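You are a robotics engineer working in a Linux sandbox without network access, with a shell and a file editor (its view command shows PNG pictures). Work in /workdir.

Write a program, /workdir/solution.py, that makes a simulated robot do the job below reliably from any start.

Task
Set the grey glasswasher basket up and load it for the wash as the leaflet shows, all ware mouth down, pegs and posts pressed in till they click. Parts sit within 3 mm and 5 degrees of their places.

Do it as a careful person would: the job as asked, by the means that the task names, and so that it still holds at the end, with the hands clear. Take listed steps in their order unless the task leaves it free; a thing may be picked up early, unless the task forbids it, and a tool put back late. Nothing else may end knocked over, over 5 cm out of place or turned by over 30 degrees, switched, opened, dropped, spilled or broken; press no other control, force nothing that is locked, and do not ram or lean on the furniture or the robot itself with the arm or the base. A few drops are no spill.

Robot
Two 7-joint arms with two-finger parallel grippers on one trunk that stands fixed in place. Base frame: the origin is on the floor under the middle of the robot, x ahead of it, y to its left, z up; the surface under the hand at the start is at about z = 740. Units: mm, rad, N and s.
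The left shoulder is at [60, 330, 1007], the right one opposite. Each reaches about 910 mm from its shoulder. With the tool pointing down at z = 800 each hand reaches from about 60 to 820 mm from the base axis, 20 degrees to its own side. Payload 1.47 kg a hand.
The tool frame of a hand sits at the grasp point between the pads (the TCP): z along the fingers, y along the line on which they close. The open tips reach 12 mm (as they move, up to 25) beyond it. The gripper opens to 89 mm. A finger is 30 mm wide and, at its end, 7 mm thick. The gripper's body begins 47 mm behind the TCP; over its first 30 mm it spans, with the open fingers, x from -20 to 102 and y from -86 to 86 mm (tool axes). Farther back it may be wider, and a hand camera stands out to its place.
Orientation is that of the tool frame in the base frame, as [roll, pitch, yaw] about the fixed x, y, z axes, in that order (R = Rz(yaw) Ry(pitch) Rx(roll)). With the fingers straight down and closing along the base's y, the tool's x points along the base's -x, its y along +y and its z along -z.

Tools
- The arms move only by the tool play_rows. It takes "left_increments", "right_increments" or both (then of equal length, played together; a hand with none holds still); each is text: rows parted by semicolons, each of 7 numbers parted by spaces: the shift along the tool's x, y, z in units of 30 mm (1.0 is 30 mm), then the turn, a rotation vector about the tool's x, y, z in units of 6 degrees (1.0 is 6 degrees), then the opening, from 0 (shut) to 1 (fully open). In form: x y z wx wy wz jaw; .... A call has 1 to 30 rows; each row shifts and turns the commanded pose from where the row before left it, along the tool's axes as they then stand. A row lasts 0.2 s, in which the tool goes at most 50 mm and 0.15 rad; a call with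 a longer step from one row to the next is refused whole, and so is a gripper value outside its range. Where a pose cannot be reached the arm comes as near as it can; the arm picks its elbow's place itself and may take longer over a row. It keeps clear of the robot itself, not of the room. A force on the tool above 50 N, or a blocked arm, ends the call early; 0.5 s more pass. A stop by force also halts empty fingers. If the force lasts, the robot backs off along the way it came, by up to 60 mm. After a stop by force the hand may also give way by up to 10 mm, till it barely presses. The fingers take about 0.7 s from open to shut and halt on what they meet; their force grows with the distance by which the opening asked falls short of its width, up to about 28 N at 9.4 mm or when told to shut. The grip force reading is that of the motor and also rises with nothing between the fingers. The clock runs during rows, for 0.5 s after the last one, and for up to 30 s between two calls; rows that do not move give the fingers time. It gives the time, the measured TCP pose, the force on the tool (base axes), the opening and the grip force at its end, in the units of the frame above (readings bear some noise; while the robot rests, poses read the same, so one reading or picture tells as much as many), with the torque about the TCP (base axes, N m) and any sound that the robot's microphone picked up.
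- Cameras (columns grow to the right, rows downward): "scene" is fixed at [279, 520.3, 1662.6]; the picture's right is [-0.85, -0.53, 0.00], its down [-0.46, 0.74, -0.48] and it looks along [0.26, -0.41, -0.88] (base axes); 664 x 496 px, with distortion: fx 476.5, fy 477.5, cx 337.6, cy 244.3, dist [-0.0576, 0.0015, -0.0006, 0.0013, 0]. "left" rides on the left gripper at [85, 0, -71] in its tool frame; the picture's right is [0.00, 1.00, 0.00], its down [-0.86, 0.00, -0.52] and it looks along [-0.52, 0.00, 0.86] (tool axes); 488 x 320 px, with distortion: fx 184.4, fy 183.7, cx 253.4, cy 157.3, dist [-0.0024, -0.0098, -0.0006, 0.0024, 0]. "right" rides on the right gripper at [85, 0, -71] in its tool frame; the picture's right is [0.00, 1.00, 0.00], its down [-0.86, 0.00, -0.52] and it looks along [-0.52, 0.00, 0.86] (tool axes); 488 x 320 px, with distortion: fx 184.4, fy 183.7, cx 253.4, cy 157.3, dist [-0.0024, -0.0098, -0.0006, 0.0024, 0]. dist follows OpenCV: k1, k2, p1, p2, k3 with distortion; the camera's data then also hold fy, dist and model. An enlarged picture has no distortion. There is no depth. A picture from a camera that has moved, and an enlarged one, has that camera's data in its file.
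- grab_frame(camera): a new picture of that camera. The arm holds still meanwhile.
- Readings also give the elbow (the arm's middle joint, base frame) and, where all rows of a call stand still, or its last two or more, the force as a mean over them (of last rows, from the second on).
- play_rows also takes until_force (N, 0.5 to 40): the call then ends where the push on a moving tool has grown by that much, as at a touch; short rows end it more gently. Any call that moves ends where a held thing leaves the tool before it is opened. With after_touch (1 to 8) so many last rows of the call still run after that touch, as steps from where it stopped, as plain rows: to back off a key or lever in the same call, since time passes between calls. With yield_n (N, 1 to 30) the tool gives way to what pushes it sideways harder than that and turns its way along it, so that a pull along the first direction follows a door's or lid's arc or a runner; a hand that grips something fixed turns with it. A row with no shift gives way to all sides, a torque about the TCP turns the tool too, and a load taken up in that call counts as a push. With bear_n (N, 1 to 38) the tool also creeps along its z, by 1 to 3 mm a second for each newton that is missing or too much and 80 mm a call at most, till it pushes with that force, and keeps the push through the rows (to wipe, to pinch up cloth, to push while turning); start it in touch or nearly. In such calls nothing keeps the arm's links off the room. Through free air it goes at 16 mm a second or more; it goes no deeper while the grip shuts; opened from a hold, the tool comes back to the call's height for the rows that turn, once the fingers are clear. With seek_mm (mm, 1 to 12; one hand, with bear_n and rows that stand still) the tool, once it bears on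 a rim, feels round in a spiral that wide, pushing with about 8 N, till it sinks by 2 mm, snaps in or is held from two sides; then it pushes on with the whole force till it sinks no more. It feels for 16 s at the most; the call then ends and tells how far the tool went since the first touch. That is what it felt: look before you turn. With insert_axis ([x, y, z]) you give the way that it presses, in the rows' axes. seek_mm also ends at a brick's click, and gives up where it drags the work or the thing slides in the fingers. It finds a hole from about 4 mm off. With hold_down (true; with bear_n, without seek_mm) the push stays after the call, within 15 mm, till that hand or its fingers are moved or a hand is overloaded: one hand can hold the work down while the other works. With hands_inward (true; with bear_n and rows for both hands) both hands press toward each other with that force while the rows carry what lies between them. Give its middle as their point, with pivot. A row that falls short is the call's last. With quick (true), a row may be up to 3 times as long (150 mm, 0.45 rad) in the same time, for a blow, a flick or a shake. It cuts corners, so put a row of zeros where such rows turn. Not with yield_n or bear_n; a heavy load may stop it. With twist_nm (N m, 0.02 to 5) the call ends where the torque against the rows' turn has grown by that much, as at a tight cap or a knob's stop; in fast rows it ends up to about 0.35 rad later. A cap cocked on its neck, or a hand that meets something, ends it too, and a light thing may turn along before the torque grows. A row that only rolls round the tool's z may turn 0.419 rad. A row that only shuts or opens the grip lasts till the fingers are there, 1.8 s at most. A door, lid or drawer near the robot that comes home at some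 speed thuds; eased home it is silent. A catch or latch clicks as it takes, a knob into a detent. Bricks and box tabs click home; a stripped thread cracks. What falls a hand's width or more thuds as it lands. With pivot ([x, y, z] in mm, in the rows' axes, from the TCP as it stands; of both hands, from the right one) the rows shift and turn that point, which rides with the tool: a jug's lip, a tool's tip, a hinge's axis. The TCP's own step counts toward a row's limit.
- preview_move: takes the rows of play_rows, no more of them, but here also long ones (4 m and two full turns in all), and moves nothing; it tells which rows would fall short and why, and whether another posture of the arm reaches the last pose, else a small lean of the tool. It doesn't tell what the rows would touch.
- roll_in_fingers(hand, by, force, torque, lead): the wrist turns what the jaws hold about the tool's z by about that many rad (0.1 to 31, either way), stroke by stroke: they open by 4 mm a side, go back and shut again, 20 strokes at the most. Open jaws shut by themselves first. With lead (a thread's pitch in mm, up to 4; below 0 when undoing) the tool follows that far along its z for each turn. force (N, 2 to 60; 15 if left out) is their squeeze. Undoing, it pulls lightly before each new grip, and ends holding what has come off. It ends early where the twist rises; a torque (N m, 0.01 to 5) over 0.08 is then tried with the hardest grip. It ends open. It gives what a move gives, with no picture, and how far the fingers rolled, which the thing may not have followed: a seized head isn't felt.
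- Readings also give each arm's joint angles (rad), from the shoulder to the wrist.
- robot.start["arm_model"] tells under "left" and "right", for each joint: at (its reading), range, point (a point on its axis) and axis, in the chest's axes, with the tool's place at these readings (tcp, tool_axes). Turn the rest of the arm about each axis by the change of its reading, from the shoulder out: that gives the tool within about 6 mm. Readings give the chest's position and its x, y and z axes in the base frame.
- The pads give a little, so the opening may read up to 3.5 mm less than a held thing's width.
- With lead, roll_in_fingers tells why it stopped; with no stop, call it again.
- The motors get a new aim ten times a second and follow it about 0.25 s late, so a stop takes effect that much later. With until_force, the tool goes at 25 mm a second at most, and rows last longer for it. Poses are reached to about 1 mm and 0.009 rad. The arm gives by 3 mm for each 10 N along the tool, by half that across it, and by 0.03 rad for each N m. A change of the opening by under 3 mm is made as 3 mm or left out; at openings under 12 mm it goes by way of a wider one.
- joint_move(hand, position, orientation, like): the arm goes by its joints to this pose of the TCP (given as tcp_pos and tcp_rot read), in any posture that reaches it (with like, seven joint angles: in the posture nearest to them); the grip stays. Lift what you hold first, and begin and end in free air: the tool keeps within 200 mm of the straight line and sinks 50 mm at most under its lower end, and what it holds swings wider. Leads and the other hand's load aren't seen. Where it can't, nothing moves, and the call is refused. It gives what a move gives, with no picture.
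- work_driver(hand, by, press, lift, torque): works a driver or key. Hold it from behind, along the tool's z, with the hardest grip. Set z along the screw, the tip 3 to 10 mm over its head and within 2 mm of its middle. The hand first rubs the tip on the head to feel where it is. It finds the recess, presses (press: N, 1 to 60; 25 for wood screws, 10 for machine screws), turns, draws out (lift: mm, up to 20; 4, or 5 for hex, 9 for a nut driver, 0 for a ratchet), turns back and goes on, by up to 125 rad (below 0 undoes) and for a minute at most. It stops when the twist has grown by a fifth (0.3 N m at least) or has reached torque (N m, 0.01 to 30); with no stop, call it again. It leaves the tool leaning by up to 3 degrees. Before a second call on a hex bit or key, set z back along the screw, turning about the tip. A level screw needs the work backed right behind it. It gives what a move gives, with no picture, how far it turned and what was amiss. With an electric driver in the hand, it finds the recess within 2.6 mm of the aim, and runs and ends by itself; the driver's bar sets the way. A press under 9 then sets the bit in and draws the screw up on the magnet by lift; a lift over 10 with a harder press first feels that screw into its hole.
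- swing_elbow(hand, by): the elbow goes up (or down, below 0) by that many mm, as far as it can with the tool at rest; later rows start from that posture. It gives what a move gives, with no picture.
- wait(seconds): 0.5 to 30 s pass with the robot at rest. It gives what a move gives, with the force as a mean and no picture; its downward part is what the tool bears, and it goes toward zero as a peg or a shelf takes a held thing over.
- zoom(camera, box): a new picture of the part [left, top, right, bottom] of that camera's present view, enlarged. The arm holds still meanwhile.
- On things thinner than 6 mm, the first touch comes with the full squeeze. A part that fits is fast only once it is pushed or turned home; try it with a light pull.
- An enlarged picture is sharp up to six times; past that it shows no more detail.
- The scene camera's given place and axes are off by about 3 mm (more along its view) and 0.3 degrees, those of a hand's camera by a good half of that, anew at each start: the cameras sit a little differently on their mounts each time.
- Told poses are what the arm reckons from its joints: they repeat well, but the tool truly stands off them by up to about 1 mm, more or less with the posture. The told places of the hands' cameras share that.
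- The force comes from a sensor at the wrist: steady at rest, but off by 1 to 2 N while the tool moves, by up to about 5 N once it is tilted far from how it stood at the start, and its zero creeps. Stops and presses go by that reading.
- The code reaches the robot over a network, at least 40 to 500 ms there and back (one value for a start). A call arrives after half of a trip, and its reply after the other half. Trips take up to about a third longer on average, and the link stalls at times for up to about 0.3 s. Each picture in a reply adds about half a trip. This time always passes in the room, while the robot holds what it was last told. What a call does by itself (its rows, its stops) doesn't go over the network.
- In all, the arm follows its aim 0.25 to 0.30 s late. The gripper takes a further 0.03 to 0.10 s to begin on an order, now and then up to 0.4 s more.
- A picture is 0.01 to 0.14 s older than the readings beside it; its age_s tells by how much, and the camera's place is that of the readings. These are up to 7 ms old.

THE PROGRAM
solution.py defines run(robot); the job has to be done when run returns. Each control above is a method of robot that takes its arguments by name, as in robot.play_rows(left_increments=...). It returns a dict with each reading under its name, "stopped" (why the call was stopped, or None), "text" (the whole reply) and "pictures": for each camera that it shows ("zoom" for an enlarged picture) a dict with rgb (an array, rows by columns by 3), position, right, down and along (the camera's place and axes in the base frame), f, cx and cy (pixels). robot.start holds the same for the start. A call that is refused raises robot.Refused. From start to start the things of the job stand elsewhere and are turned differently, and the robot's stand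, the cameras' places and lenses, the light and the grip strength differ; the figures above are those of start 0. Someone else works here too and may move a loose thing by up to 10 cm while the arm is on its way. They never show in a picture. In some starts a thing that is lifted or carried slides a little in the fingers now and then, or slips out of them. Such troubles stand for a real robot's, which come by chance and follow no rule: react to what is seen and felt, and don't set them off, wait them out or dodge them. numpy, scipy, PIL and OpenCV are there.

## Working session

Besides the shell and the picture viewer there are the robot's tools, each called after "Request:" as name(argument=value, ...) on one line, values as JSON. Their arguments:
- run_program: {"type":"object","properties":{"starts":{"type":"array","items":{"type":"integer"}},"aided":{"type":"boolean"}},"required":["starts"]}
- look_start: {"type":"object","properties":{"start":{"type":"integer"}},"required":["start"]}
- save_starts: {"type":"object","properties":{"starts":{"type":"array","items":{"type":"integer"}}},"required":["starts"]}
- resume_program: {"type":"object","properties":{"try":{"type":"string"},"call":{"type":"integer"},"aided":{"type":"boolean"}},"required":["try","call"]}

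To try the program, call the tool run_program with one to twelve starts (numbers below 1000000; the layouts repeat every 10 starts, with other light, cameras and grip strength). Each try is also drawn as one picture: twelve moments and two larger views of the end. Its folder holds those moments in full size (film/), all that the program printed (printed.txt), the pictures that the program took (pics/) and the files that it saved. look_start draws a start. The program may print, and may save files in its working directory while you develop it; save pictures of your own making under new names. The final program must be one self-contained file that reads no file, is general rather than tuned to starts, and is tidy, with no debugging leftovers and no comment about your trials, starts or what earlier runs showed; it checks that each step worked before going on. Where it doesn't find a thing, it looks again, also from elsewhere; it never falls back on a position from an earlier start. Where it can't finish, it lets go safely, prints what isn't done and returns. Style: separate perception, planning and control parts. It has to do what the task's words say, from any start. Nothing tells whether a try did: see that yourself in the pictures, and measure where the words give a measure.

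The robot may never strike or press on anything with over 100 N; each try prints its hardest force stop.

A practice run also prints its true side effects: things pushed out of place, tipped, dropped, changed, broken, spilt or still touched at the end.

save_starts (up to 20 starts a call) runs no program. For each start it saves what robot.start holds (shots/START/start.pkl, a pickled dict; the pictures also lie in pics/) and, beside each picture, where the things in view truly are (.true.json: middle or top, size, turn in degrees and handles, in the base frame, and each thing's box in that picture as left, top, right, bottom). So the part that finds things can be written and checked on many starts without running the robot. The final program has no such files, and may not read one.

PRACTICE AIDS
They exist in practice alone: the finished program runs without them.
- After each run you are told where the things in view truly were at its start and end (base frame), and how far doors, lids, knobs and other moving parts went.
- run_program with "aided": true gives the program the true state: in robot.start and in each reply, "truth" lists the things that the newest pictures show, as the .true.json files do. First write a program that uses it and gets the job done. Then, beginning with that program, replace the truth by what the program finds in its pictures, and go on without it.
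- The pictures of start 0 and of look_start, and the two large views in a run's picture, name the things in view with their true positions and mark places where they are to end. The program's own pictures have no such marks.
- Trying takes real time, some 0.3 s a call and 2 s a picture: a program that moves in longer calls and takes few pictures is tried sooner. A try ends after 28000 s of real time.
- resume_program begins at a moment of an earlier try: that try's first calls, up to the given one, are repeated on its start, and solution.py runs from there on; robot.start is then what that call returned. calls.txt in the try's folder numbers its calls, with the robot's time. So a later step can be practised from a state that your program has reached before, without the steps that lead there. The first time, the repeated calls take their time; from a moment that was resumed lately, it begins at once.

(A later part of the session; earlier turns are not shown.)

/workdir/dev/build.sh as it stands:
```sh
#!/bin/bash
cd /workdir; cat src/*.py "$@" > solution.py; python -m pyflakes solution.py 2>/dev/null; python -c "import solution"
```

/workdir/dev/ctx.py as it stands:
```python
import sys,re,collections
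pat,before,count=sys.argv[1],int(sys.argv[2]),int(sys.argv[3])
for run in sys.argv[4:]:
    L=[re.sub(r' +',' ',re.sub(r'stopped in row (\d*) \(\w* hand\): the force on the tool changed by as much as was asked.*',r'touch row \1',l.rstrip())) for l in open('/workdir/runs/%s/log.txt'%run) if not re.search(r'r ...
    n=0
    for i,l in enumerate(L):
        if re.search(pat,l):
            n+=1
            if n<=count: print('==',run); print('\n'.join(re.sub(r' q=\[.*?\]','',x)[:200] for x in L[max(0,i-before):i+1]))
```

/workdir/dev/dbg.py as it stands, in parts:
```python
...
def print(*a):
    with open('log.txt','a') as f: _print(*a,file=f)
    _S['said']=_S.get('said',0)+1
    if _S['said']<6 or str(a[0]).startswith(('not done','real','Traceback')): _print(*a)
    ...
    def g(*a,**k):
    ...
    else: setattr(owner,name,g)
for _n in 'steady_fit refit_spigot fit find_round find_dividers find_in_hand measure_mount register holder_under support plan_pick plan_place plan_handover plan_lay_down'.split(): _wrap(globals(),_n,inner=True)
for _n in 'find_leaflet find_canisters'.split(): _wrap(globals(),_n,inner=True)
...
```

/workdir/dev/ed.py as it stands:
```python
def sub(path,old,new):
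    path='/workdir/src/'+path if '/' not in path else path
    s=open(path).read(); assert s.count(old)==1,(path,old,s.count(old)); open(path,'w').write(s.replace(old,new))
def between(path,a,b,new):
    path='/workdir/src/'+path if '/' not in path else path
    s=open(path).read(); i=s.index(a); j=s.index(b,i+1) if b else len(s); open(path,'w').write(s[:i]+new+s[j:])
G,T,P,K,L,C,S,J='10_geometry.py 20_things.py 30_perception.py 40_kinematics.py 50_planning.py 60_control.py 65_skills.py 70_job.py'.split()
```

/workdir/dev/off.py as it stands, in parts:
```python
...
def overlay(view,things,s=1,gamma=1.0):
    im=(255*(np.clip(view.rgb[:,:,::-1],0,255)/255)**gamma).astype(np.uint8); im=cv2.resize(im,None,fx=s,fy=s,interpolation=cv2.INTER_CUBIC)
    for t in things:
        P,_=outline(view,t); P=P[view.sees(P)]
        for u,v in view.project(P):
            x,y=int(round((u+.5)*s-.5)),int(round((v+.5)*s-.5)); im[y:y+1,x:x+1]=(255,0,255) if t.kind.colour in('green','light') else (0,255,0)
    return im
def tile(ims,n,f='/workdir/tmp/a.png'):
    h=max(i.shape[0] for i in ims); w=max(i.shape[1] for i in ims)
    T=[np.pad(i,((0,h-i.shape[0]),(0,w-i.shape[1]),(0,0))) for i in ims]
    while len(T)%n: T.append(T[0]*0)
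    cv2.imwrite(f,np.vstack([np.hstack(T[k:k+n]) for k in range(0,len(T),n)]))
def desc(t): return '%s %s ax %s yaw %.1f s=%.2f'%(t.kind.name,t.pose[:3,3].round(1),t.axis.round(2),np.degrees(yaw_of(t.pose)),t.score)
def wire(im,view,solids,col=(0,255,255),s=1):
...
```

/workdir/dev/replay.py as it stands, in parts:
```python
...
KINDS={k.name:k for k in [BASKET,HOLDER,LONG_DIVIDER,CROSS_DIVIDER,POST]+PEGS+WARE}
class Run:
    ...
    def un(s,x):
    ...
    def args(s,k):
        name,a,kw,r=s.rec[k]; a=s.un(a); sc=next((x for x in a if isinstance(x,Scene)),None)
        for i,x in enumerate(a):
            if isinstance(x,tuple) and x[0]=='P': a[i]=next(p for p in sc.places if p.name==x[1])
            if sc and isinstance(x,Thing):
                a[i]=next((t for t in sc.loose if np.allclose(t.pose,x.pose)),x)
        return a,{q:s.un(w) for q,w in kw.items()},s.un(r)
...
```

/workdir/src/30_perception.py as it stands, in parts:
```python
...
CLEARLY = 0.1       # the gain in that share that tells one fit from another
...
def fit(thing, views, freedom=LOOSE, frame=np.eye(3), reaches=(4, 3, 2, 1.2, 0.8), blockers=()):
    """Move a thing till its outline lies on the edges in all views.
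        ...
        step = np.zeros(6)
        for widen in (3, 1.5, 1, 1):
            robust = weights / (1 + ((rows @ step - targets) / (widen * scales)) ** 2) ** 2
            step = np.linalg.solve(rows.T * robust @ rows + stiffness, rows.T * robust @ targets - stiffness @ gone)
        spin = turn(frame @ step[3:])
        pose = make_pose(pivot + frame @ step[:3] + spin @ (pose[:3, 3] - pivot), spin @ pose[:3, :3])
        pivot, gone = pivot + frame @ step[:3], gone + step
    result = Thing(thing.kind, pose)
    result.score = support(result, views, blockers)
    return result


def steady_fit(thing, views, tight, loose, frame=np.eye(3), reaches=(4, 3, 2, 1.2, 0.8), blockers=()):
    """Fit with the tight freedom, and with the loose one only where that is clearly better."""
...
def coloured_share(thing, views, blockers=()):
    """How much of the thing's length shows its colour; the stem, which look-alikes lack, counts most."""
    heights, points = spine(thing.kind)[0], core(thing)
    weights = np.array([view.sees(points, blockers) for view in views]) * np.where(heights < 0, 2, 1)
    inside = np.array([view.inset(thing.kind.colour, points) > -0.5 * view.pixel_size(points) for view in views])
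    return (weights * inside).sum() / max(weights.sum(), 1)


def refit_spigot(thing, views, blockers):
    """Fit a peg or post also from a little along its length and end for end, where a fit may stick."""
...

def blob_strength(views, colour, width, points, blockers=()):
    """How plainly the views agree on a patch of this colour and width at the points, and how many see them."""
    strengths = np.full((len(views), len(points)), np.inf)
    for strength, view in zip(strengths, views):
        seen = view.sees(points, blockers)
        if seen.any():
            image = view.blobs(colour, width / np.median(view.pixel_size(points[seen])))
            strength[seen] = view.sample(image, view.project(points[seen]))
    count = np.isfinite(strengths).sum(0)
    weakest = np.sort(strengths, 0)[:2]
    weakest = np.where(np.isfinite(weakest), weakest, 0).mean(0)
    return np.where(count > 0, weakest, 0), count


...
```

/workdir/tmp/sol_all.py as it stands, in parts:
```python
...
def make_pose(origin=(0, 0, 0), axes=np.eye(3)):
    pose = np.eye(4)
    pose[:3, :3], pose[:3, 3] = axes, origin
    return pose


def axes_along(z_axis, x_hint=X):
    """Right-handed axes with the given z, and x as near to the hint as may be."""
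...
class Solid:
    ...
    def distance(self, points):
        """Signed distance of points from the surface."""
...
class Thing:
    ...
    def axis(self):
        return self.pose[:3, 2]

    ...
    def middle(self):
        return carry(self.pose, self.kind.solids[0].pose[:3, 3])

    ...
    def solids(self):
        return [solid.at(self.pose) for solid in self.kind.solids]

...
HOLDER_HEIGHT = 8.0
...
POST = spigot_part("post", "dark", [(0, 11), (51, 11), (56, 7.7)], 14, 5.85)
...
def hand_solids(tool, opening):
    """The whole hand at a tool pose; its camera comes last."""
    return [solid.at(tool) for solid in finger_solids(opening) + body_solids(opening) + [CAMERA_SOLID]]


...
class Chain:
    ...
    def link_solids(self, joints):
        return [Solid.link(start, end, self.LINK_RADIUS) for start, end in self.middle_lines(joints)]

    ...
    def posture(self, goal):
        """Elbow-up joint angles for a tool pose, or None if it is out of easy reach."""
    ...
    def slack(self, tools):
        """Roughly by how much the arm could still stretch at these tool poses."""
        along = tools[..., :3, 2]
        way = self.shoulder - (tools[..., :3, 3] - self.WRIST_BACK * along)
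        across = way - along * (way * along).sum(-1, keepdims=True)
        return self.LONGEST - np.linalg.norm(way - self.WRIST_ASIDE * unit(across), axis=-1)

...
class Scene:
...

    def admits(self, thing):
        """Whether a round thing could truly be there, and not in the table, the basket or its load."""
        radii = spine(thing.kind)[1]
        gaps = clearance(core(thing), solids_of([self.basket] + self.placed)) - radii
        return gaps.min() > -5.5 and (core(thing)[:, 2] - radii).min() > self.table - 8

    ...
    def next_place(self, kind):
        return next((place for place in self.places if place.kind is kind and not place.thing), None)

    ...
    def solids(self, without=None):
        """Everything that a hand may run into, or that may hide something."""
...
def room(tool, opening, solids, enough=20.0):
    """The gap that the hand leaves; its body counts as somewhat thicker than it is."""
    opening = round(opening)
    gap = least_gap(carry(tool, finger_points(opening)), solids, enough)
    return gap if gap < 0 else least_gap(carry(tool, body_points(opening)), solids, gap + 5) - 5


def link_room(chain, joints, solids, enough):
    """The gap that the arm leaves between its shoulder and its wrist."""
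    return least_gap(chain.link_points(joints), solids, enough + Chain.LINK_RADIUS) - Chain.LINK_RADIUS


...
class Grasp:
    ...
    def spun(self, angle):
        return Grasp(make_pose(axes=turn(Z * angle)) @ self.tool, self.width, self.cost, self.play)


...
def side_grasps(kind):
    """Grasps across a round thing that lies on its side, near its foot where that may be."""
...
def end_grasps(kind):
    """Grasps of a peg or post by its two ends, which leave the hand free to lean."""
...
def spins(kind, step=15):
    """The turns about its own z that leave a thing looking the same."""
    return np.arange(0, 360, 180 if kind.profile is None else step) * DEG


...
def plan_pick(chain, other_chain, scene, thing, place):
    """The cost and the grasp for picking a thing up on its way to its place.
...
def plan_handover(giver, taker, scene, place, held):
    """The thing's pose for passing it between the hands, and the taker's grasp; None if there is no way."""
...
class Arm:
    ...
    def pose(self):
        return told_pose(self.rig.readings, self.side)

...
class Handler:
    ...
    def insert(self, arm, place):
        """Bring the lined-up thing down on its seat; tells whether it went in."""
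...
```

```bash
cd /workdir; cat > tmp/t13.py <<'E'
import sys,re; sys.path.insert(0,'/workdir/dev')
from replay import *
n=0
for st in range(30,40):
    r=Run('016_start%d'%st); last=None; c=0
    for k,x in enumerate(r.rec):
        if x[0]=='plan_handover' and x[3] is not None and (last is None or not np.allclose(last,x[3][0],atol=5)) and c<3:
            last=x[3][0]; c+=1; a,kw,res=r.args(k); t0=time.time(); new=plan_handover(*a); g,t=a[0],a[1]
            def lr(p):
                q1,q2=g.posture(p[0]@a[4].tool),t.posture(p[0]@p[1].tool)
                return round(link_room(t,q2,g.link_solids(q1)+hand_solids(p[0]@a[4].tool,30),100))
            print(st,a[3].name,'old room',lr(res),'new',new and lr(new),'%.1fs'%(time.time()-t0),new and np.allclose(new[0],res[0]))
r=Run('016_start30')
k=next(k for k,x in enumerate(r.rec) if x[0]=='plan_lay_down' and x[3] is None)
a,kw,res=r.args(k); print(desc(a[2]),a[3].tool.round(2)); 
for j in range(k-8,k): print(j,r.rec[j][0],desc(r.un(r.rec[j][3])) if isinstance(r.rec[j][3],tuple) else r.rec[j][3])
E
python tmp/t13.py
```

```text
30 red peg old room 100 new 100 1.7s True
30 orange peg old room 100 new 100 2.6s True
31 red peg old room 100 new 100 1.9s True
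31 far right post old room 100 new 100 1.5s True
31 near left post old room 100 new 100 1.5s True
32 red peg old room 100 new 100 1.7s True
32 green peg old room 100 new 100 1.5s True
32 orange peg old room 100 new 100 2.3s True
33 red peg old room 100 new 100 1.9s True
34 green peg old room 100 new 100 1.5s True
34 orange peg old room 100 new 100 1.3s True
34 far left post old room 100 new 100 3.2s True
35 red peg old room 100 new 100 1.4s True
36 red peg old room 100 new 100 2.0s True
36 green peg old room 100 new 100 1.9s True
37 red peg old room 100 new 100 3.5s True
37 green peg old room 100 new 100 2.0s True
37 far right post old room 100 new 100 2.2s True
38 red peg old room 100 new 100 1.7s True
38 orange peg old room 100 new 100 3.0s True
38 far left post old room 100 new 100 1.4s True
39 red peg old room 100 new 100 1.8s True
39 green peg old room 100 new 100 1.3s True
39 orange peg old room 100 new 100 1.9s True
green glass [566.9 192.4 805.1] ax [-0.31  0.31  0.9 ] yaw -16.0 s=0.79 [[  0.34  -0.5   -0.8   22.9 ]
 [ -0.17  -0.87   0.47 -11.85]
 [ -0.93  -0.02  -0.38  69.62]
 [  0.     0.     0.     1.  ]]
449 register True
450 register True
451 find_in_hand green glass [571.6 180.7 824.9] ax [-0.43  0.52  0.74] yaw -9.4 s=0.59
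452 register True
453 register False
454 find_in_hand green glass [566.9 192.4 805.1] ax [-0.31  0.31  0.9 ] yaw -16.0 s=0.79
455 plan_place [inf, None]
456 plan_handover None
```

```bash
cd /workdir; cat > tmp/t12.py <<'E'
import sys,re,collections; sys.path.insert(0,'/workdir/dev')
from replay import *
r=Run('016_start35')
a,kw,res=r.args(465); ch=a[0]; th=a[3]; sol=a[2].solids(th); why=collections.Counter(); best=[]
for g in side_grasps(POST)+end_grasps(POST):
    for s in spins(POST,10):
        sp=g.spun(s); tool=th.pose@sp.tool
        if tool[2,2]>-.45 or ch.slack(tool)<=-20: continue
        rs=[room(tool,sp.opening,[so],4) for so in sol]; i=int(np.argmin(rs)); why[i]+=1; best.append((round(rs[i],1),i,tool[:3,2].round(2),tool[:3,1].round(2),round(float(ch.slack(tool))),round(g.width)))
print(why, 'table',a[2].table, desc(a[2].holder))
for i in why: print(i,sol[i].pose[:3,3],sol[i].half)
for b in sorted(best,key=lambda b:-b[0])[:14]: print(b)
k=464
while r.rec[k][0]!='fit': k-=1
b,kw,res=r.args(k); tile([wire(overlay(v,[res],1,.7),v,sol[1:4]) for v in b[1]],2)
E
python tmp/t12.py; python dev/ctx.py "middle green glass: |left green glass: " 26 1 016_start30 | cut -c1-170
```

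```text
Counter({0: 1016, 16: 81, 2: 54, 23: 1}) table 740.4880125633068 holder [ 636.2 -172.1  747.4] ax [ 0. -0.  1.] yaw -4.3 s=0.87
0 [750.     0.   709.74] [ 750.   1500.     29.25]
2 [ 746.84 -543.96  794.49] [ 42. 224.  54.]
16 [ 651.19 -173.2   742.67] [158.   117.     3.25]
23 [ 779.89 -262.1   753.91] [6.  8.  6.5]
(np.float64(2.9), 2, array([ 0.54,  0.55, -0.64]), array([ 0.78, -0.61,  0.12]), -16, 22)
(np.float64(2.9), 2, array([ 0.54,  0.55, -0.64]), array([ 0.78, -0.61,  0.12]), -16, 22)
(np.float64(2.0), 0, array([ 0.63,  0.48, -0.61]), array([ 0.74, -0.6 ,  0.29]), -15, 22)
(np.float64(1.6), 2, array([ 0.54,  0.55, -0.64]), array([ 0.78, -0.61,  0.12]), -11, 22)
(np.float64(1.6), 2, array([ 0.54,  0.55, -0.64]), array([ 0.78, -0.61,  0.12]), -11, 22)
(np.float64(1.3), 0, array([ 0.63,  0.48, -0.61]), array([ 0.74, -0.6 ,  0.29]), -10, 22)
(np.float64(1.3), 0, array([ 0.63,  0.48, -0.61]), array([ 0.74, -0.6 ,  0.29]), -15, 22)
(np.float64(0.7), 0, array([ 0.55,  0.3 , -0.78]), array([-0.74,  0.6 , -0.29]), -20, 22)
(np.float64(0.7), 0, array([ 0.55,  0.3 , -0.78]), array([ 0.74, -0.6 ,  0.29]), -20, 22)
(np.float64(0.6), 0, array([ 0.63,  0.48, -0.61]), array([ 0.74, -0.6 ,  0.29]), -5, 22)
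(np.float64(0.6), 0, array([ 0.63,  0.48, -0.61]), array([ 0.74, -0.6 ,  0.29]), -10, 22)
(np.float64(0.0), 0, array([ 0.55,  0.3 , -0.78]), array([-0.74,  0.6 , -0.29]), -14, 22)
(np.float64(0.0), 0, array([ 0.55,  0.3 , -0.78]), array([-0.74,  0.6 , -0.29]), -20, 22)
(np.float64(0.0), 0, array([ 0.55,  0.3 , -0.78]), array([ 0.74, -0.6 ,  0.29]), -14, 22)
== 016_start30
[ 945 #472] > seat left right green glass <T [556.4 26.1 827.3] z[-0. -0. -1.] x[ 0.97 -0.26 -0. ]>
[ 954 #476] find_in_hand r253 [v158 v159] -> <green glass [554. 25.4 814.7] ax[ 0. -0. 1.] yaw-14.6 s0.78>
[ 957 #481] find_in_hand r256 [v160 v161] -> <green glass [557.1 26.7 802.2] ax[-0. -0.01 1. ] yaw-14.5 s0.75>
[ 964 #482] ~ play_rows touch row 29
[ 964 #482] feel left [ -0. -0. -56.9] 5 -> 53.60 of 56.9 f5 F=[ 0. -0.3 0.9] (13s)
[ 967 #486] fit r259 [v162 v163] -> <green glass [558.2 27. 748.4] ax[0. 0. 1.] yaw-14.1 s0.72>
[ 967 #486] measure right green glass [left right] -> None ERR [1.78 0.73 0.07] 2.1mm 0.2deg s0.72 clicks 3
[ 967 #486] > inspect <green glass [566. 303.9 743.7] ax[0. 0. 1.] yaw-26.4 s0.87>
[ 978 #492] fit r260 [v164 v165] -> <green glass [564.5 304.5 742.4] ax[-0.01 0. 1. ] yaw-28.1 s0.94>
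[ 978 #492] plan_pick r261 middle green glass -> [1.52 <G p[ -2.1 -12.1 75.5] z[ 0.07 0.4 -0.91] w49.6/61.6 c0.66>] (2s)
[ 978 #492] plan_pick r262 middle green glass -> [0.01 <G p[-0. 0. 78.8] z[ 0. -0. -1.] w49.6/61.6 c0.01>] (2s)
[ 978 #492] > pick <green glass [564.5 304.5 742.4] ax[-0.01 0. 1. ] yaw-28.1 s0.94> [v164 v165] <G p[-0. 0. 78.8] z[ 0. -0. -1.] w49.6/61.6 c0.01> left
[ 986 #495] fit r263 [v164 v165 v166] -> <green glass [564.5 304.5 742.7] ax[-0.01 -0. 1. ] yaw-28.1 s0.93>
[ 992 #498] feel left [ 0.37 0.01 -30. ] 4 -> 30.50 of 30.0 f4 F=[0.1 0.2 1.3] (3s)
[ 994 #499] take left -> None w=49.1 F=[0. 0.3 1.2] (8s)
[ 996 #500] feel left [ 0. 0. 24.] 4 -> 24.40 of 24.0 f20 F=[ 0.1 -0.1 0.2] (3s)
[ 996 #500] plan_place r265 middle green glass -> [0.01 <T [556.2 99.8 826.9] z[ 0. -0. -1.] x[ 0.87 -0.5 0. ]>]
[ 996 #500] > seat left middle green glass <T [556.2 99.8 826.9] z[ 0. -0. -1.] x[ 0.87 -0.5 0. ]>
[ 1004 #504] find_in_hand r268 [v167 v168] -> <green glass [555.6 99.7 815.1] ax[ 0. -0.02 1. ] yaw-60.3 s0.79>
[ 1008 #509] find_in_hand r271 [v169 v170] -> <green glass [556. 101.1 801.9] ax[-0.01 -0.01 1. ] yaw-60.5 s0.71>
[ 1011 #514] find_in_hand r274 [v171 v172] -> <green glass [556.9 99.2 801.8] ax[-0.01 0.02 1. ] yaw-60.4 s0.73>
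[ 1014 #519] find_in_hand r277 [v173 v174] -> <green glass [555.5 101.3 802.5] ax[ 0.01 -0. 1. ] yaw-60.7 s0.72>
[ 1024 #523] ~ play_rows touch row 29
[ 1024 #523] feel left [ -0. -0. -56.66] 5 -> 53.00 of 56.7 f5 F=[0.4 0.2 1.2] (10s)
[ 1027 #527] fit r280 [v175 v176] -> <green glass [554.4 97.4 747.8] ax[ 0.02 -0.01 1. ] yaw-60.5 s0.68>
[ 1027 #527] measure middle green glass [left right] -> None ERR [-1.86 -2.88 -0.48] 3.5mm 1.3deg s0.68 clicks 3
middle green glass: it sits 3.5 mm and 1 degrees off
```

View /workdir/tmp/a.png

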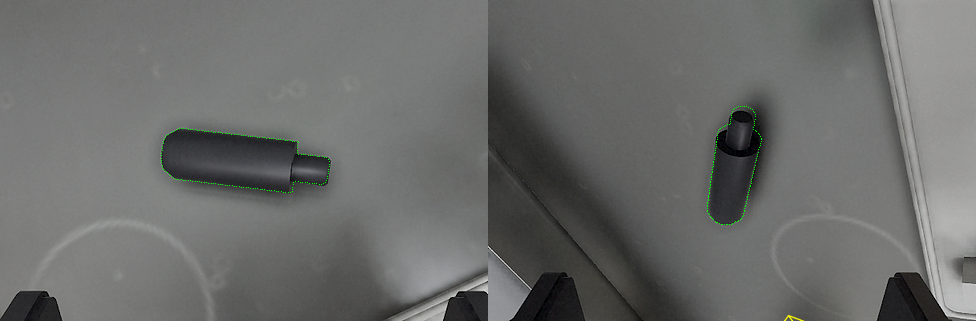

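```bash
cd /workdir; grep -n "r45[0-9] \|r44[0-9] \|r43[5-9] " runs/016_start30/log.txt | head -2; awk '/r430 /{f=1} f{print} /r456 /{exit}' runs/016_start30/log.txt | grep -v "register\|stops so far" | sed 's/ q=.*//; s/  */ /g' | cut -c1-170
```

```text
680:[ 1579 #882]   fit r435 [v313 v314] -> <green glass [548.1 127.2 745.7] ax[-0.02  0.05  1.  ] yaw2.8 s0.53>  
683:[ 1590 #890]   find_round r436 green glass [v315 v316 v317 v318] [[0. 0. 1.]] 9 -> []  
[ 1533 #855] find_round r430 green glass [-422.5 697.5] 9 -> [<green glass [543.9 128. 747.2] ax[0.06 0.06 1. ] yaw10.1 s0.59>] 
[ 1533 #855] support r431 -> 0.59 
[ 1533 #855] > survey [green glass] 2
[ 1568 #876] change_posture right -> None (2s)
[ 1572 #878] find_round r432 green glass [-422.5 697.5] [[0. 0. 1.]] 9 -> [] 
[ 1572 #878] find_round r433 green glass [-422.5 697.5] 9 -> [<green glass [549.3 128. 747.3] ax[-0.01 0.05 1. ] yaw3.1 s0.57>] 
[ 1572 #878] support r434 -> 0.59 
[ 1572 #878] > inspect <green glass [549.3 128. 747.3] ax[-0.01 0.05 1. ] yaw3.1 s0.59>
[ 1579 #882] fit r435 [v313 v314] -> <green glass [548.1 127.2 745.7] ax[-0.02 0.05 1. ] yaw2.8 s0.53> 
left green glass: no green glass is to be found
[ 1579 #882] > survey [green glass] 0
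[ 1590 #890] find_round r436 green glass [v315 v316 v317 v318] [[0. 0. 1.]] 9 -> [] 
[ 1590 #890] > survey [green glass] 1
[ 1630 #912] find_round r437 green glass [-422.5 697.5] [[0. 0. 1.]] 9 -> [] 
[ 1630 #912] find_round r438 green glass [-422.5 697.5] 9 -> [<green glass [542.4 129.8 747.3] ax[0.08 0.03 1. ] yaw12.3 s0.65>] 
[ 1630 #912] support r439 -> 0.65 
[ 1630 #912] > survey [green glass] 2
[ 1667 #934] find_round r440 green glass [-422.5 697.5] [[0. 0. 1.]] 9 -> [] 
[ 1667 #934] find_round r441 green glass [-422.5 697.5] 9 -> [<green glass [549.7 128. 747. ] ax[-0.02 0.06 1. ] yaw-8.8 s0.59>] (3s)
[ 1667 #934] support r442 -> 0.60 
[ 1667 #934] > inspect <green glass [549.7 128. 747. ] ax[-0.02 0.06 1. ] yaw-8.8 s0.60>
[ 1675 #938] fit r443 [v339 v340] -> <green glass [547.5 132. 747.1] ax[-0.01 0. 1. ] yaw-11.1 s0.77> 
[ 1675 #938] plan_pick r444 left green glass -> [0.22 <G p[-3.2 -5.5 77.9] z[ 0.1 0.18 -0.98] w49.6/61.6 c0.12>] (4s)
[ 1675 #938] plan_pick r445 left green glass -> [0.07 <G p[ 0. 0. 78.8] z[-0. -0. -1.] w49.6/61.6 c0.05>] (4s)
[ 1675 #938] > pick <green glass [547.5 132. 747.1] ax[-0.01 0. 1. ] yaw-11.1 s0.77> [v339 v340] <G p[ 0. 0. 78.8] z[-0. -0. -1.] w49.6/61.6 c0.05> left
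[ 1684 #941] fit r446 [v339 v340 v341] -> <green glass [547.3 132.2 747.2] ax[-0.01 -0. 1. ] yaw-11.1 s0.76> 
[ 1684 #941] support r447 [v341] -> 0.69 
[ 1691 #944] feel left [ 0.18 0.03 -30. ] 4 -> 30.10 of 30.0 f4 F=[-0.6 -0.2 1. ]
[ 1692 #945] take left -> None w=47.6 F=[-0.6 0. 0.7] (12s)
[ 1694 #946] feel left [ 0. 0. 24.] 4 -> 24.20 of 24.0 f20 F=[-0.7 -0.2 -0.6]
[ 1694 #946] plan_place r448 left green glass -> [0.05 <T [548.9 211.4 827.1] z[-0. -0. -1.] x[ 0.68 -0.73 0. ]>] 
[ 1694 #946] > seat left left green glass <T [548.9 211.4 827.1] z[-0. -0. -1.] x[ 0.68 -0.73 0. ]>
[ 1701 #950] find_in_hand r451 [v342 v343] -> <green glass [571.6 180.7 824.9] ax[-0.43 0.52 0.74] yaw-9.4 s0.59> (5s)
[ 1708 #954] find_in_hand r454 [v344] -> <green glass [566.9 192.4 805.1] ax[-0.31 0.31 0.9 ] yaw-16.0 s0.79> 
left green glass: the green glass has shifted in the fingers
[ 1708 #954] plan_place r455 left green glass -> [inf None] 
[ 1708 #954] plan_handover r456 left green glass -> None 
```

```bash
cd /workdir/dev && cat > /tmp/p6.py <<'E'
import sys; sys.path.insert(0,'/workdir/dev')
from ed import *
sub(P,'''def blob_strength(''','''def laid_flat(thing, views, floor, blockers):
    """A peg or post that all but lies on the floor, as lying on it if the views bear that out."""
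    kind = thing.kind
    rise = floor + kind.radius - thing.middle[2]
    if abs(rise) > 6 or abs(thing.axis[2]) > 0.15:
        return thing
    axes = axes_along(thing.axis * (1, 1, 0), thing.pose[:3, 0])
    flat = Thing(kind, make_pose(thing.middle + Z * rise - axes[:, 2] * kind.height / 2, axes))
    flat = fit(flat, views, (10, 10, 0.4, 0.003, 0.003, 0.3), reaches=(6, 4, 3, 2, 1.2, 0.8), blockers=blockers)
    flat.score *= coloured_share(flat, views, blockers)
    return flat if flat.score > thing.score - CLEARLY else thing


def blob_strength(''')
sub(L,'''    def admits(self, thing):''','''    def floor_under(self, point):
        on_holder = self.holder and self.holder.solids[0].distance(np.array([*point[:2], self.table + 3])) < 0
        return self.table + HOLDER_HEIGHT * bool(on_holder)

    def admits(self, thing):''')
sub(S,'''views, blockers)
        else:
            seen = steady_fit(hint''','''views, blockers)
            seen = laid_flat(seen, views, scene.floor_under(seen.middle), blockers)
        else:
            seen = steady_fit(hint''')
sub('/workdir/dev/dbg.py',"'steady_fit refit_spigot","'laid_flat steady_fit refit_spigot")
E
python /tmp/p6.py; cd ..; cat > tmp/t14.py <<'E'
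import sys,re,collections; sys.path.insert(0,'/workdir/dev')
from replay import *
for st in (31,35,37,38):
    r=Run('016_start%d'%st); seen=[]
    for k,(name,a,kw,res) in enumerate(r.rec):
        if name=='fit' and KINDS[a[0][1]].stem and len(a)>4 and tuple(a[4])==(7,5,3,2,1.2,0.8) and res[3]>.7 and abs(res[2][2,2])<.15:
            if any(np.linalg.norm(p-res[2][:3,3])<12 for p in seen): continue
            seen.append(res[2][:3,3]); b,kw,t=r.args(k)
            sc=next(r.un(x[1][2]) for x in r.rec[k::-1] if x[0]=='plan_pick')
            t=refit_spigot(t,b[1],b[5]); f=laid_flat(t,b[1],sc.floor_under(t.middle),b[5])
            print(st,t.kind.name,t.middle.round(0),'%.1f tilt %.2f s%.2f'%(t.middle[2]-sc.floor_under(t.middle)-t.kind.radius,t.axis[2],t.score),'->','kept' if f is t else '%s %.2f'%(f.middle-t.middle,f.score),sc.admits(t))
            if t.middle[0]>860:
                sc.loose=[f]; print('   pick',plan_pick(r.chains['right'],r.chains['left'],sc,f,sc.next_place(POST))[0])
E
python tmp/t14.py
```

```text
31 red peg [ 666. -308.  757.] -0.1 tilt -0.03 s1.00 -> [0.04 0.05 0.11] 1.00 True
31 green peg [ 357. -191.  750.] 0.6 tilt -0.00 s0.99 -> [-0.07 -0.08 -0.4 ] 0.98 True
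31 green peg [390.   6. 749.] 0.1 tilt -0.02 s0.97 -> [-0.04  0.07 -0.14] 0.97 True
31 orange peg [ 354. -421.  748.] -0.8 tilt 0.06 s0.99 -> [0.21 0.31 0.73] 0.99 True
31 orange peg [ 377. -477.  749.] -0.4 tilt -0.02 s0.99 -> [0.02 0.06 0.27] 0.99 True
31 post [380. -63. 751.] 0.1 tilt 0.03 s0.91 -> [-0.42  0.11 -0.14] 0.90 True
31 post [ 454. -212.  759.] -0.2 tilt -0.00 s0.97 -> [0.18 0.16 0.28] 0.97 True
35 red peg [560. -53. 757.] -0.3 tilt 0.01 s1.00 -> [ 0.03 -0.03  0.23] 1.00 True
35 green peg [ 455. -170.  750.] 0.3 tilt 0.01 s0.99 -> [ 0.03 -0.02 -0.25] 0.99 True
35 orange peg [ 491. -269.  758.] 0.0 tilt -0.01 s1.00 -> [-0.    0.01 -0.05] 1.00 True
35 post [880. -96. 751.] -0.5 tilt 0.00 s0.98 -> [-0.11 -0.11  0.38] 0.98 True
   pick 4.96987429229611
35 post [461. -79. 751.] -0.9 tilt -0.00 s0.85 -> [ 0.18 -0.13  0.63] 0.85 True
35 post [ 900. -175.  749.] -2.1 tilt 0.09 s0.85 -> [-0.76  0.01  2.  ] 0.91 True
   pick 6.450041324687848
37 red peg [ 418. -284.  749.] -0.5 tilt 0.02 s0.96 -> [-0.07  0.06  0.35] 0.98 True
37 green peg [ 798. -262.  749.] 0.2 tilt 0.05 s1.00 -> [ 0.01 -0.19 -0.26] 1.00 True
37 orange peg [ 434. -432.  749.] -0.4 tilt 0.01 s1.00 -> [ 0.02 -0.04  0.22] 1.00 True
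37 orange peg [ 716. -312.  756.] -0.6 tilt 0.03 s1.00 -> [-0.04  0.08  0.5 ] 1.00 True
37 post [777. -95. 750.] -1.4 tilt -0.02 s0.81 -> [-1.32  0.25  1.37] 0.92 True
37 post [ 716. -304.  758.] -1.1 tilt 0.01 s1.00 -> [-0.03  0.09  0.95] 1.00 True
37 post [ 407. -334.  751.] -0.2 tilt -0.06 s1.00 -> [0.14 0.06 0.22] 0.90 True
37 post [ 503. -350.  759.] -0.4 tilt -0.01 s0.89 -> [0.12 0.08 0.25] 0.88 True
38 red peg [ 535. -124.  757.] -0.4 tilt 0.04 s0.96 -> [-0.09  0.03  0.31] 0.96 True
38 red peg [ 613. -105.  757.] -0.4 tilt 0.02 s1.00 -> [-0.06 -0.04  0.31] 1.00 True
38 green peg [ 459. -242.  757.] -0.1 tilt 0.03 s0.99 -> [ 0.01 -0.01  0.13] 0.99 True
38 orange peg [ 412. -209.  749.] -0.6 tilt 0.03 s0.99 -> [-0.1  -0.11  0.47] 0.98 True
38 post [428.   7. 751.] -0.3 tilt -0.01 s0.90 -> [ 0.02 -0.01  0.24] 0.90 True
38 post [773.  14. 752.] 0.6 tilt -0.00 s0.86 -> [ 0.26  0.2  -0.55] 0.84 True
38 post [ 533. -288.  750.] -1.5 tilt -0.00 s0.95 -> [-0.14  0.06  1.27] 0.97 True
38 post [582. 314. 757.] 5.6 tilt 0.16 s0.87 -> kept False
```

```bash
cd /workdir; dev/build.sh dev/dbg.py
```

```text
(no output)
```

Request:
run_program(starts=[40,41,42,43,44,45,46,47,48,49])

```text
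start 40: the program ran to its end; ended at 1702 s after 964 calls; force stops 0; side effects: none; picture: runs/019_start40/film.png
truly, at the start (base frame, mm): 
truly, at the end (base frame, mm): long divider middle [591.0, 101.0, 771.0], turned -90.0 degrees; cross divider middle [556.0, 64.0, 771.0], turned 180.0 degrees; long divider middle [521.0, 101.0, 771.0], turned -90.0 degrees; cross divider middle [557.0, 139.0, 771.0], turned 180.0 degrees; amber water glass middle [486.0, 101.0, 785.0], turned 83.0 degrees; amber water glass middle [486.0, 27.0, 785.0], turned 78.0 degrees; amber water glass middle [486.0, 175.0, 785.0], turned 47.0 degrees; green water glass middle [556.0, 101.0, 788.0], turned 74.0 degrees; green water glass middle [557.0, 175.0, 788.0], turned 38.0 degrees; green water glass middle [555.0, 27.0, 788.0], turned 75.0 degrees; red coffee beaker middle [626.0, 27.0, 786.0], turned 72.0 degrees; red coffee beaker middle [626.0, 101.0, 786.0], turned 77.0 degrees; red coffee beaker middle [626.0, 175.0, 786.0], turned 42.0 degrees; stacking post middle [671.0, 222.0, 810.0], turned -129.0 degrees; stacking post middle [441.0, 222.0, 810.0], turned -179.0 degrees; stacking post middle [671.0, -20.0, 810.0], turned -167.0 degrees
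real 2056 s, sim 1702 s, 0 lines

start 41: the program ran to its end; ended at 1920 s after 962 calls; force stops 0; side effects: none; picture: runs/019_start41/film.png
truly, at the start (base frame, mm): 
truly, at the end (base frame, mm): long divider middle [520.0, 0.0, 771.0], turned -90.0 degrees; cross divider middle [555.0, -37.0, 771.0], turned 180.0 degrees; long divider middle [590.0, 0.0, 771.0], turned -90.0 degrees; cross divider middle [555.0, 37.0, 771.0], turned 180.0 degrees; amber water glass middle [485.0, 74.0, 785.0], turned 44.0 degrees; amber water glass middle [485.0, 0.0, 785.0], turned 96.0 degrees; amber water glass middle [484.0, -74.0, 785.0], turned 68.0 degrees; green water glass middle [555.0, 0.0, 788.0], turned 67.0 degrees; green water glass middle [555.0, 75.0, 788.0], turned 52.0 degrees; green water glass middle [555.0, -74.0, 788.0], turned 66.0 degrees; red coffee beaker middle [625.0, -74.0, 786.0], turned 55.0 degrees; red coffee beaker middle [624.0, 0.0, 786.0], turned 67.0 degrees; red coffee beaker middle [625.0, 74.0, 786.0], turned 53.0 degrees; stacking post middle [669.0, -122.0, 810.0], turned 133.0 degrees; stacking post middle [670.0, 120.0, 810.0], turned -133.0 degrees; stacking post middle [440.0, 121.0, 810.0], turned -144.0 degrees
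green peg: the green peg did not come between the fingers
green peg: the green peg did not come between the fingers
green peg: the green peg did not come between the fingers
real 2287 s, sim 1920 s, 3 lines

start 42: the program ran to its end; ended at 1729 s after 944 calls; force stops 0; side effects: none; picture: runs/019_start42/film.png
truly, at the start (base frame, mm): 
truly, at the end (base frame, mm): long divider middle [590.0, -50.0, 771.0], turned 90.0 degrees; cross divider middle [555.0, -13.0, 771.0], turned 0.0 degrees; long divider middle [520.0, -50.0, 771.0], turned 90.0 degrees; cross divider middle [555.0, -87.0, 771.0], turned 0.0 degrees; amber water glass middle [485.0, -51.0, 785.0], turned 105.0 degrees; amber water glass middle [485.0, 25.0, 785.0], turned 68.0 degrees; amber water glass middle [486.0, -125.0, 785.0], turned 87.0 degrees; green water glass middle [554.0, 24.0, 788.0], turned 52.0 degrees; green water glass middle [555.0, -50.0, 788.0], turned 75.0 degrees; green water glass middle [554.0, -123.0, 788.0], turned 85.0 degrees; red coffee beaker middle [625.0, -123.0, 786.0], turned 70.0 degrees; red coffee beaker middle [624.0, -49.0, 786.0], turned 80.0 degrees; red coffee beaker middle [624.0, 25.0, 786.0], turned 66.0 degrees; stacking post middle [670.0, -171.0, 810.0], turned 102.0 degrees; stacking post middle [440.0, -171.0, 810.0], turned 163.0 degrees; stacking post middle [439.0, 71.0, 810.0], turned 97.0 degrees
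right red beaker: the red beaker is no longer where it was
real 1955 s, sim 1729 s, 1 lines

start 43: the program ran to its end; ended at 1801 s after 1022 calls; force stops 0; side effects: none; picture: runs/019_start43/film.png
truly, at the start (base frame, mm): long divider middle [585.0, -283.0, 771.0], turned -90.0 degrees; cross divider middle [685.0, -283.0, 771.0], turned -90.0 degrees; long divider middle [635.0, -283.0, 771.0], turned -90.0 degrees; cross divider middle [735.0, -283.0, 771.0], turned -90.0 degrees; amber water glass middle [576.0, 284.0, 781.0], turned 92.0 degrees; amber water glass middle [482.0, 200.0, 781.0], turned 92.0 degrees; amber water glass middle [671.0, 367.0, 781.0], turned 92.0 degrees; green water glass middle [476.0, 360.0, 784.0], turned 92.0 degrees; green water glass middle [579.0, 204.0, 784.0], turned 92.0 degrees; green water glass middle [674.0, 287.0, 784.0], turned 92.0 degrees; red coffee beaker middle [479.0, 280.0, 782.0], turned 92.0 degrees; red coffee beaker middle [574.0, 364.0, 782.0], turned 92.0 degrees; red coffee beaker middle [677.0, 208.0, 782.0], turned 92.0 degrees; stacking post middle [496.0, -179.0, 759.0], turned -25.0 degrees; stacking post middle [497.0, -462.0, 751.0], turned -54.0 degrees; stacking post middle [434.0, -151.0, 751.0], turned -136.0 degrees
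truly, at the end (base frame, mm): long divider middle [640.0, 0.0, 771.0], turned -90.0 degrees; cross divider middle [605.0, 37.0, 771.0], turned 180.0 degrees; long divider middle [570.0, 0.0, 771.0], turned -90.0 degrees; cross divider middle [605.0, -37.0, 771.0], turned 180.0 degrees; amber water glass middle [533.0, 74.0, 785.0], turned 35.0 degrees; amber water glass middle [535.0, -74.0, 785.0], turned 96.0 degrees; amber water glass middle [535.0, 0.0, 785.0], turned 86.0 degrees; green water glass middle [605.0, 73.0, 788.0], turned 50.0 degrees; green water glass middle [605.0, -74.0, 788.0], turned 81.0 degrees; green water glass middle [605.0, 0.0, 788.0], turned 76.0 degrees; red coffee beaker middle [675.0, 1.0, 786.0], turned 156.0 degrees; red coffee beaker middle [674.0, -73.0, 786.0], turned 148.0 degrees; red coffee beaker middle [674.0, 74.0, 786.0], turned 58.0 degrees; stacking post middle [490.0, -121.0, 810.0], turned 156.0 degrees; stacking post middle [720.0, 121.0, 810.0], turned -175.0 degrees; stacking post middle [720.0, -121.0, 810.0], turned 158.0 degrees
green peg: the green peg is no longer where it was
real 2075 s, sim 1801 s, 1 lines

start 44: the program ran to its end; ended at 2343 s after 1180 calls; force stops 0; side effects: none; picture: runs/019_start44/film.png
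truly, at the start (base frame, mm): long divider middle [579.0, -272.0, 771.0], turned -88.0 degrees; cross divider middle [679.0, -269.0, 771.0], turned -88.0 degrees; long divider middle [629.0, -271.0, 771.0], turned -88.0 degrees; cross divider middle [729.0, -267.0, 771.0], turned -88.0 degrees; amber water glass middle [579.0, 277.0, 781.0], turned 87.0 degrees; amber water glass middle [476.0, 202.0, 781.0], turned 87.0 degrees; amber water glass middle [681.0, 351.0, 781.0], turned 87.0 degrees; green water glass middle [486.0, 362.0, 784.0], turned 87.0 degrees; green water glass middle [574.0, 197.0, 784.0], turned 87.0 degrees; green water glass middle [677.0, 271.0, 784.0], turned 87.0 degrees; red coffee beaker middle [481.0, 282.0, 782.0], turned 87.0 degrees; red coffee beaker middle [583.0, 357.0, 782.0], turned 87.0 degrees; red coffee beaker middle [672.0, 191.0, 782.0], turned 87.0 degrees; stacking post middle [779.0, -9.0, 751.0], turned 119.0 degrees; stacking post middle [549.0, -279.0, 759.0], turned 1.0 degrees; stacking post middle [443.0, -342.0, 759.0], turned -128.0 degrees
truly, at the end (base frame, mm): long divider middle [571.0, 1.0, 771.0], turned -90.0 degrees; cross divider middle [606.0, 38.0, 771.0], turned -180.0 degrees; long divider middle [641.0, 1.0, 771.0], turned -90.0 degrees; cross divider middle [605.0, -36.0, 771.0], turned -180.0 degrees; amber water glass middle [534.0, 1.0, 785.0], turned 95.0 degrees; amber water glass middle [535.0, 74.0, 785.0], turned 64.0 degrees; amber water glass middle [536.0, -73.0, 785.0], turned 64.0 degrees; green water glass middle [605.0, 75.0, 788.0], turned 47.0 degrees; green water glass middle [605.0, -73.0, 788.0], turned 82.0 degrees; green water glass middle [606.0, 1.0, 788.0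], turned 91.0 degrees; red coffee beaker middle [674.0, 1.0, 786.0], turned 171.0 degrees; red coffee beaker middle [675.0, 75.0, 786.0], turned 44.0 degrees; red coffee beaker middle [675.0, -73.0, 786.0], turned 71.0 degrees; stacking post middle [491.0, -121.0, 810.0], turned 127.0 degrees; stacking post middle [490.0, 121.0, 810.0], turned 143.0 degrees; stacking post middle [721.0, -120.0, 810.0], turned -180.0 degrees
green peg: the green peg is no longer where it was
orange peg: the orange peg is no longer where it was
middle red beaker: the red beaker is no longer where it was
near right post: the post lies where it can't be taken
near right post: the post lies where it can't be taken
real 2748 s, sim 2343 s, 7 lines

start 45: the program ran to its end; ended at 1787 s after 926 calls; force stops 0; side effects: none; picture: runs/019_start45/film.png
truly, at the start (base frame, mm): 
truly, at the end (base frame, mm): long divider middle [690.0, 151.0, 771.0], turned -90.0 degrees; cross divider middle [655.0, 187.0, 771.0], turned -180.0 degrees; long divider middle [620.0, 150.0, 771.0], turned -90.0 degrees; cross divider middle [655.0, 113.0, 771.0], turned -180.0 degrees; amber water glass middle [584.0, 223.0, 785.0], turned 40.0 degrees; amber water glass middle [585.0, 76.0, 785.0], turned 85.0 degrees; amber water glass middle [584.0, 151.0, 785.0], turned 103.0 degrees; green water glass middle [655.0, 151.0, 788.0], turned 76.0 degrees; green water glass middle [656.0, 77.0, 788.0], turned 84.0 degrees; green water glass middle [655.0, 225.0, 788.0], turned 75.0 degrees; red coffee beaker middle [725.0, 77.0, 786.0], turned 150.0 degrees; red coffee beaker middle [725.0, 151.0, 786.0], turned 105.0 degrees; red coffee beaker middle [725.0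, 225.0, 786.0], turned 44.0 degrees; stacking post middle [540.0, 29.0, 810.0], turned 168.0 degrees; stacking post middle [769.0, 272.0, 810.0], turned -73.0 degrees; stacking post middle [770.0, 30.0, 810.0], turned -166.0 degrees
left cross divider: the cross divider lies where it can't be taken
real 1927 s, sim 1787 s, 1 lines

start 46: the program ran to its end; ended at 2023 s after 1011 calls; force stops 0; side effects: none; picture: runs/019_start46/film.png
truly, at the start (base frame, mm): 
truly, at the end (base frame, mm): long divider middle [539.0, 50.0, 771.0], turned -90.0 degrees; cross divider middle [504.0, 87.0, 771.0], turned -180.0 degrees; long divider middle [469.0, 50.0, 771.0], turned -90.0 degrees; cross divider middle [505.0, 14.0, 771.0], turned -180.0 degrees; amber water glass middle [434.0, 124.0, 785.0], turned 50.0 degrees; amber water glass middle [434.0, 50.0, 785.0], turned 123.0 degrees; amber water glass middle [435.0, -23.0, 785.0], turned 76.0 degrees; green water glass middle [503.0, 123.0, 788.0], turned 44.0 degrees; green water glass middle [504.0, 50.0, 788.0], turned 84.0 degrees; green water glass middle [505.0, -24.0, 788.0], turned 76.0 degrees; red coffee beaker middle [574.0, -23.0, 786.0], turned 75.0 degrees; red coffee beaker middle [574.0, 124.0, 786.0], turned 42.0 degrees; red coffee beaker middle [574.0, 51.0, 786.0], turned 77.0 degrees; stacking post middle [389.0, -71.0, 810.0], turned -142.0 degrees; stacking post middle [389.0, 171.0, 810.0], turned 177.0 degrees; stacking post middle [619.0, 171.0, 810.0], turned 36.0 degrees
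near left post: the left hand did not get there
near left post: the left hand did not get there
real 2296 s, sim 2023 s, 2 lines

start 47: the program ran to its end; ended at 1938 s after 932 calls; force stops 0; side effects: none; picture: runs/019_start47/film.png
truly, at the start (base frame, mm): 
truly, at the end (base frame, mm): long divider middle [639.0, 1.0, 771.0], turned -90.0 degrees; cross divider middle [604.0, 39.0, 771.0], turned 180.0 degrees; long divider middle [569.0, 2.0, 771.0], turned -90.0 degrees; cross divider middle [604.0, -35.0, 771.0], turned -180.0 degrees; amber water glass middle [534.0, 1.0, 785.0], turned 63.0 degrees; amber water glass middle [534.0, 76.0, 785.0], turned 108.0 degrees; amber water glass middle [534.0, -72.0, 785.0], turned 91.0 degrees; green water glass middle [604.0, 75.0, 788.0], turned 40.0 degrees; green water glass middle [605.0, 1.0, 788.0], turned 78.0 degrees; green water glass middle [604.0, -73.0, 788.0], turned 81.0 degrees; red coffee beaker middle [674.0, -73.0, 786.0], turned 74.0 degrees; red coffee beaker middle [674.0, 75.0, 786.0], turned 38.0 degrees; red coffee beaker middle [674.0, 1.0, 786.0], turned 79.0 degrees; stacking post middle [489.0, 123.0, 810.0], turned -172.0 degrees; stacking post middle [719.0, -120.0, 810.0], turned -46.0 degrees; stacking post middle [719.0, 122.0, 810.0], turned -33.0 degrees
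right green glass: the green glass is no longer where it was
real 2184 s, sim 1938 s, 1 lines

start 48: the program ran to its end; ended at 3647 s after 1477 calls; force stops 0; side effects: none; picture: runs/019_start48/film.png
truly, at the start (base frame, mm): 
truly, at the end (base frame, mm): long divider middle [568.0, 150.0, 771.0], turned -89.0 degrees; cross divider middle [604.0, 114.0, 771.0], turned -180.0 degrees; long divider middle [639.0, 151.0, 771.0], turned -90.0 degrees; cross divider middle [603.0, 188.0, 771.0], turned -180.0 degrees; amber water glass middle [533.0, 224.0, 785.0], turned 134.0 degrees; amber water glass middle [534.0, 76.0, 785.0], turned 90.0 degrees; amber water glass middle [534.0, 150.0, 785.0], turned 75.0 degrees; green water glass middle [603.0, 77.0, 788.0], turned 68.0 degrees; green water glass middle [603.0, 150.0, 788.0], turned 85.0 degrees; green water glass middle [603.0, 225.0, 788.0], turned 44.0 degrees; red coffee beaker middle [673.0, 77.0, 786.0], turned 67.0 degrees; red coffee beaker middle [673.0, 226.0, 786.0], turned 40.0 degrees; red coffee beaker middle [673.0, 151.0, 786.0], turned 84.0 degrees; stacking post middle [766.0, 11.0, 751.0], turned -159.0 degrees; stacking post middle [717.0, 272.0, 810.0], turned -102.0 degrees; stacking post middle [487.0, 270.0, 810.0], turned -128.0 degrees
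near left post: the post lies where it can't be taken
near right post: the post lies where it can't be taken
near right post: the post lies where it can't be taken
near right post: the post lies where it can't be taken
near right post: the post lies where it can't be taken
Traceback (most recent call last):
  File "solution.py", line 2673, in run
    try: _resume(robot,*RESUME) if 'RESUME' in globals() else _run(robot)
                                                              ~~~~^^^^^^^
  File "solution.py", line 2549, in run
    Job(robot).run()
    ~~~~~~~~~~~~~~^^
  File "solution.py", line 2542, in run
    if self.persist("looking over the table", self.get_ready, tries=3) and self.work():
                                                                           ~~~~~~~~~^^
  File "solution.py", line 2530, in work
    if not self.persist(place.name, lambda: self.advance(place), lambda: place.done):
           ~~~~~~~~~~~~^^^^^^^^^^^^^^^^^^^^^^^^^^^^^^^^^^^^^^^^^^^^^^^^^^^^^^^^^^^^^
  File "solution.py", line 2428, in persist
    step()
    ~~~~^^
  File "solution.py", line 2530, in <lambda>
    if not self.persist(place.name, lambda: self.advance(place), lambda: place.done):
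                                            ~~~~~~~~~~~~^^^^^^^
  File "solution.py", line 2655, in _a
    if _S['t']>3600: raise SystemError('too long')
                     ^^^^^^^^^^^^^^^^^^^^^^^^^^^^^
SystemError: too long

real 3907 s, sim 3647 s, 12 lines

start 49: the program ran to its end; ended at 2735 s after 1283 calls; force stops 0; side effects: none; picture: runs/019_start49/film.png
truly, at the start (base frame, mm): 
truly, at the end (base frame, mm): long divider middle [520.0, -1.0, 771.0], turned 90.0 degrees; cross divider middle [556.0, -37.0, 771.0], turned 0.0 degrees; long divider middle [591.0, -1.0, 771.0], turned 90.0 degrees; cross divider middle [555.0, 36.0, 771.0], turned 0.0 degrees; amber water glass middle [486.0, 0.0, 785.0], turned 100.0 degrees; amber water glass middle [485.0, -74.0, 785.0], turned 98.0 degrees; amber water glass middle [486.0, 73.0, 785.0], turned 136.0 degrees; green water glass middle [555.0, -75.0, 788.0], turned 80.0 degrees; green water glass middle [556.0, -1.0, 788.0], turned 82.0 degrees; green water glass middle [555.0, 73.0, 788.0], turned 60.0 degrees; red coffee beaker middle [625.0, -75.0, 786.0], turned 86.0 degrees; red coffee beaker middle [626.0, -1.0, 786.0], turned 72.0 degrees; red coffee beaker middle [626.0, 73.0, 786.0], turned 50.0 degrees; stacking post middle [440.0, -121.0, 810.0], turned -135.0 degrees; stacking post middle [671.0, 120.0, 810.0], turned -39.0 degrees; stacking post middle [441.0, 121.0, 810.0], turned 102.0 degrees
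green peg: the green peg did not come between the fingers
near right post: no post is to be found
near right post: no post is to be found
near right post: no post is to be found
near right post: no post is to be found
real 3054 s, sim 2735 s, 5 lines
```

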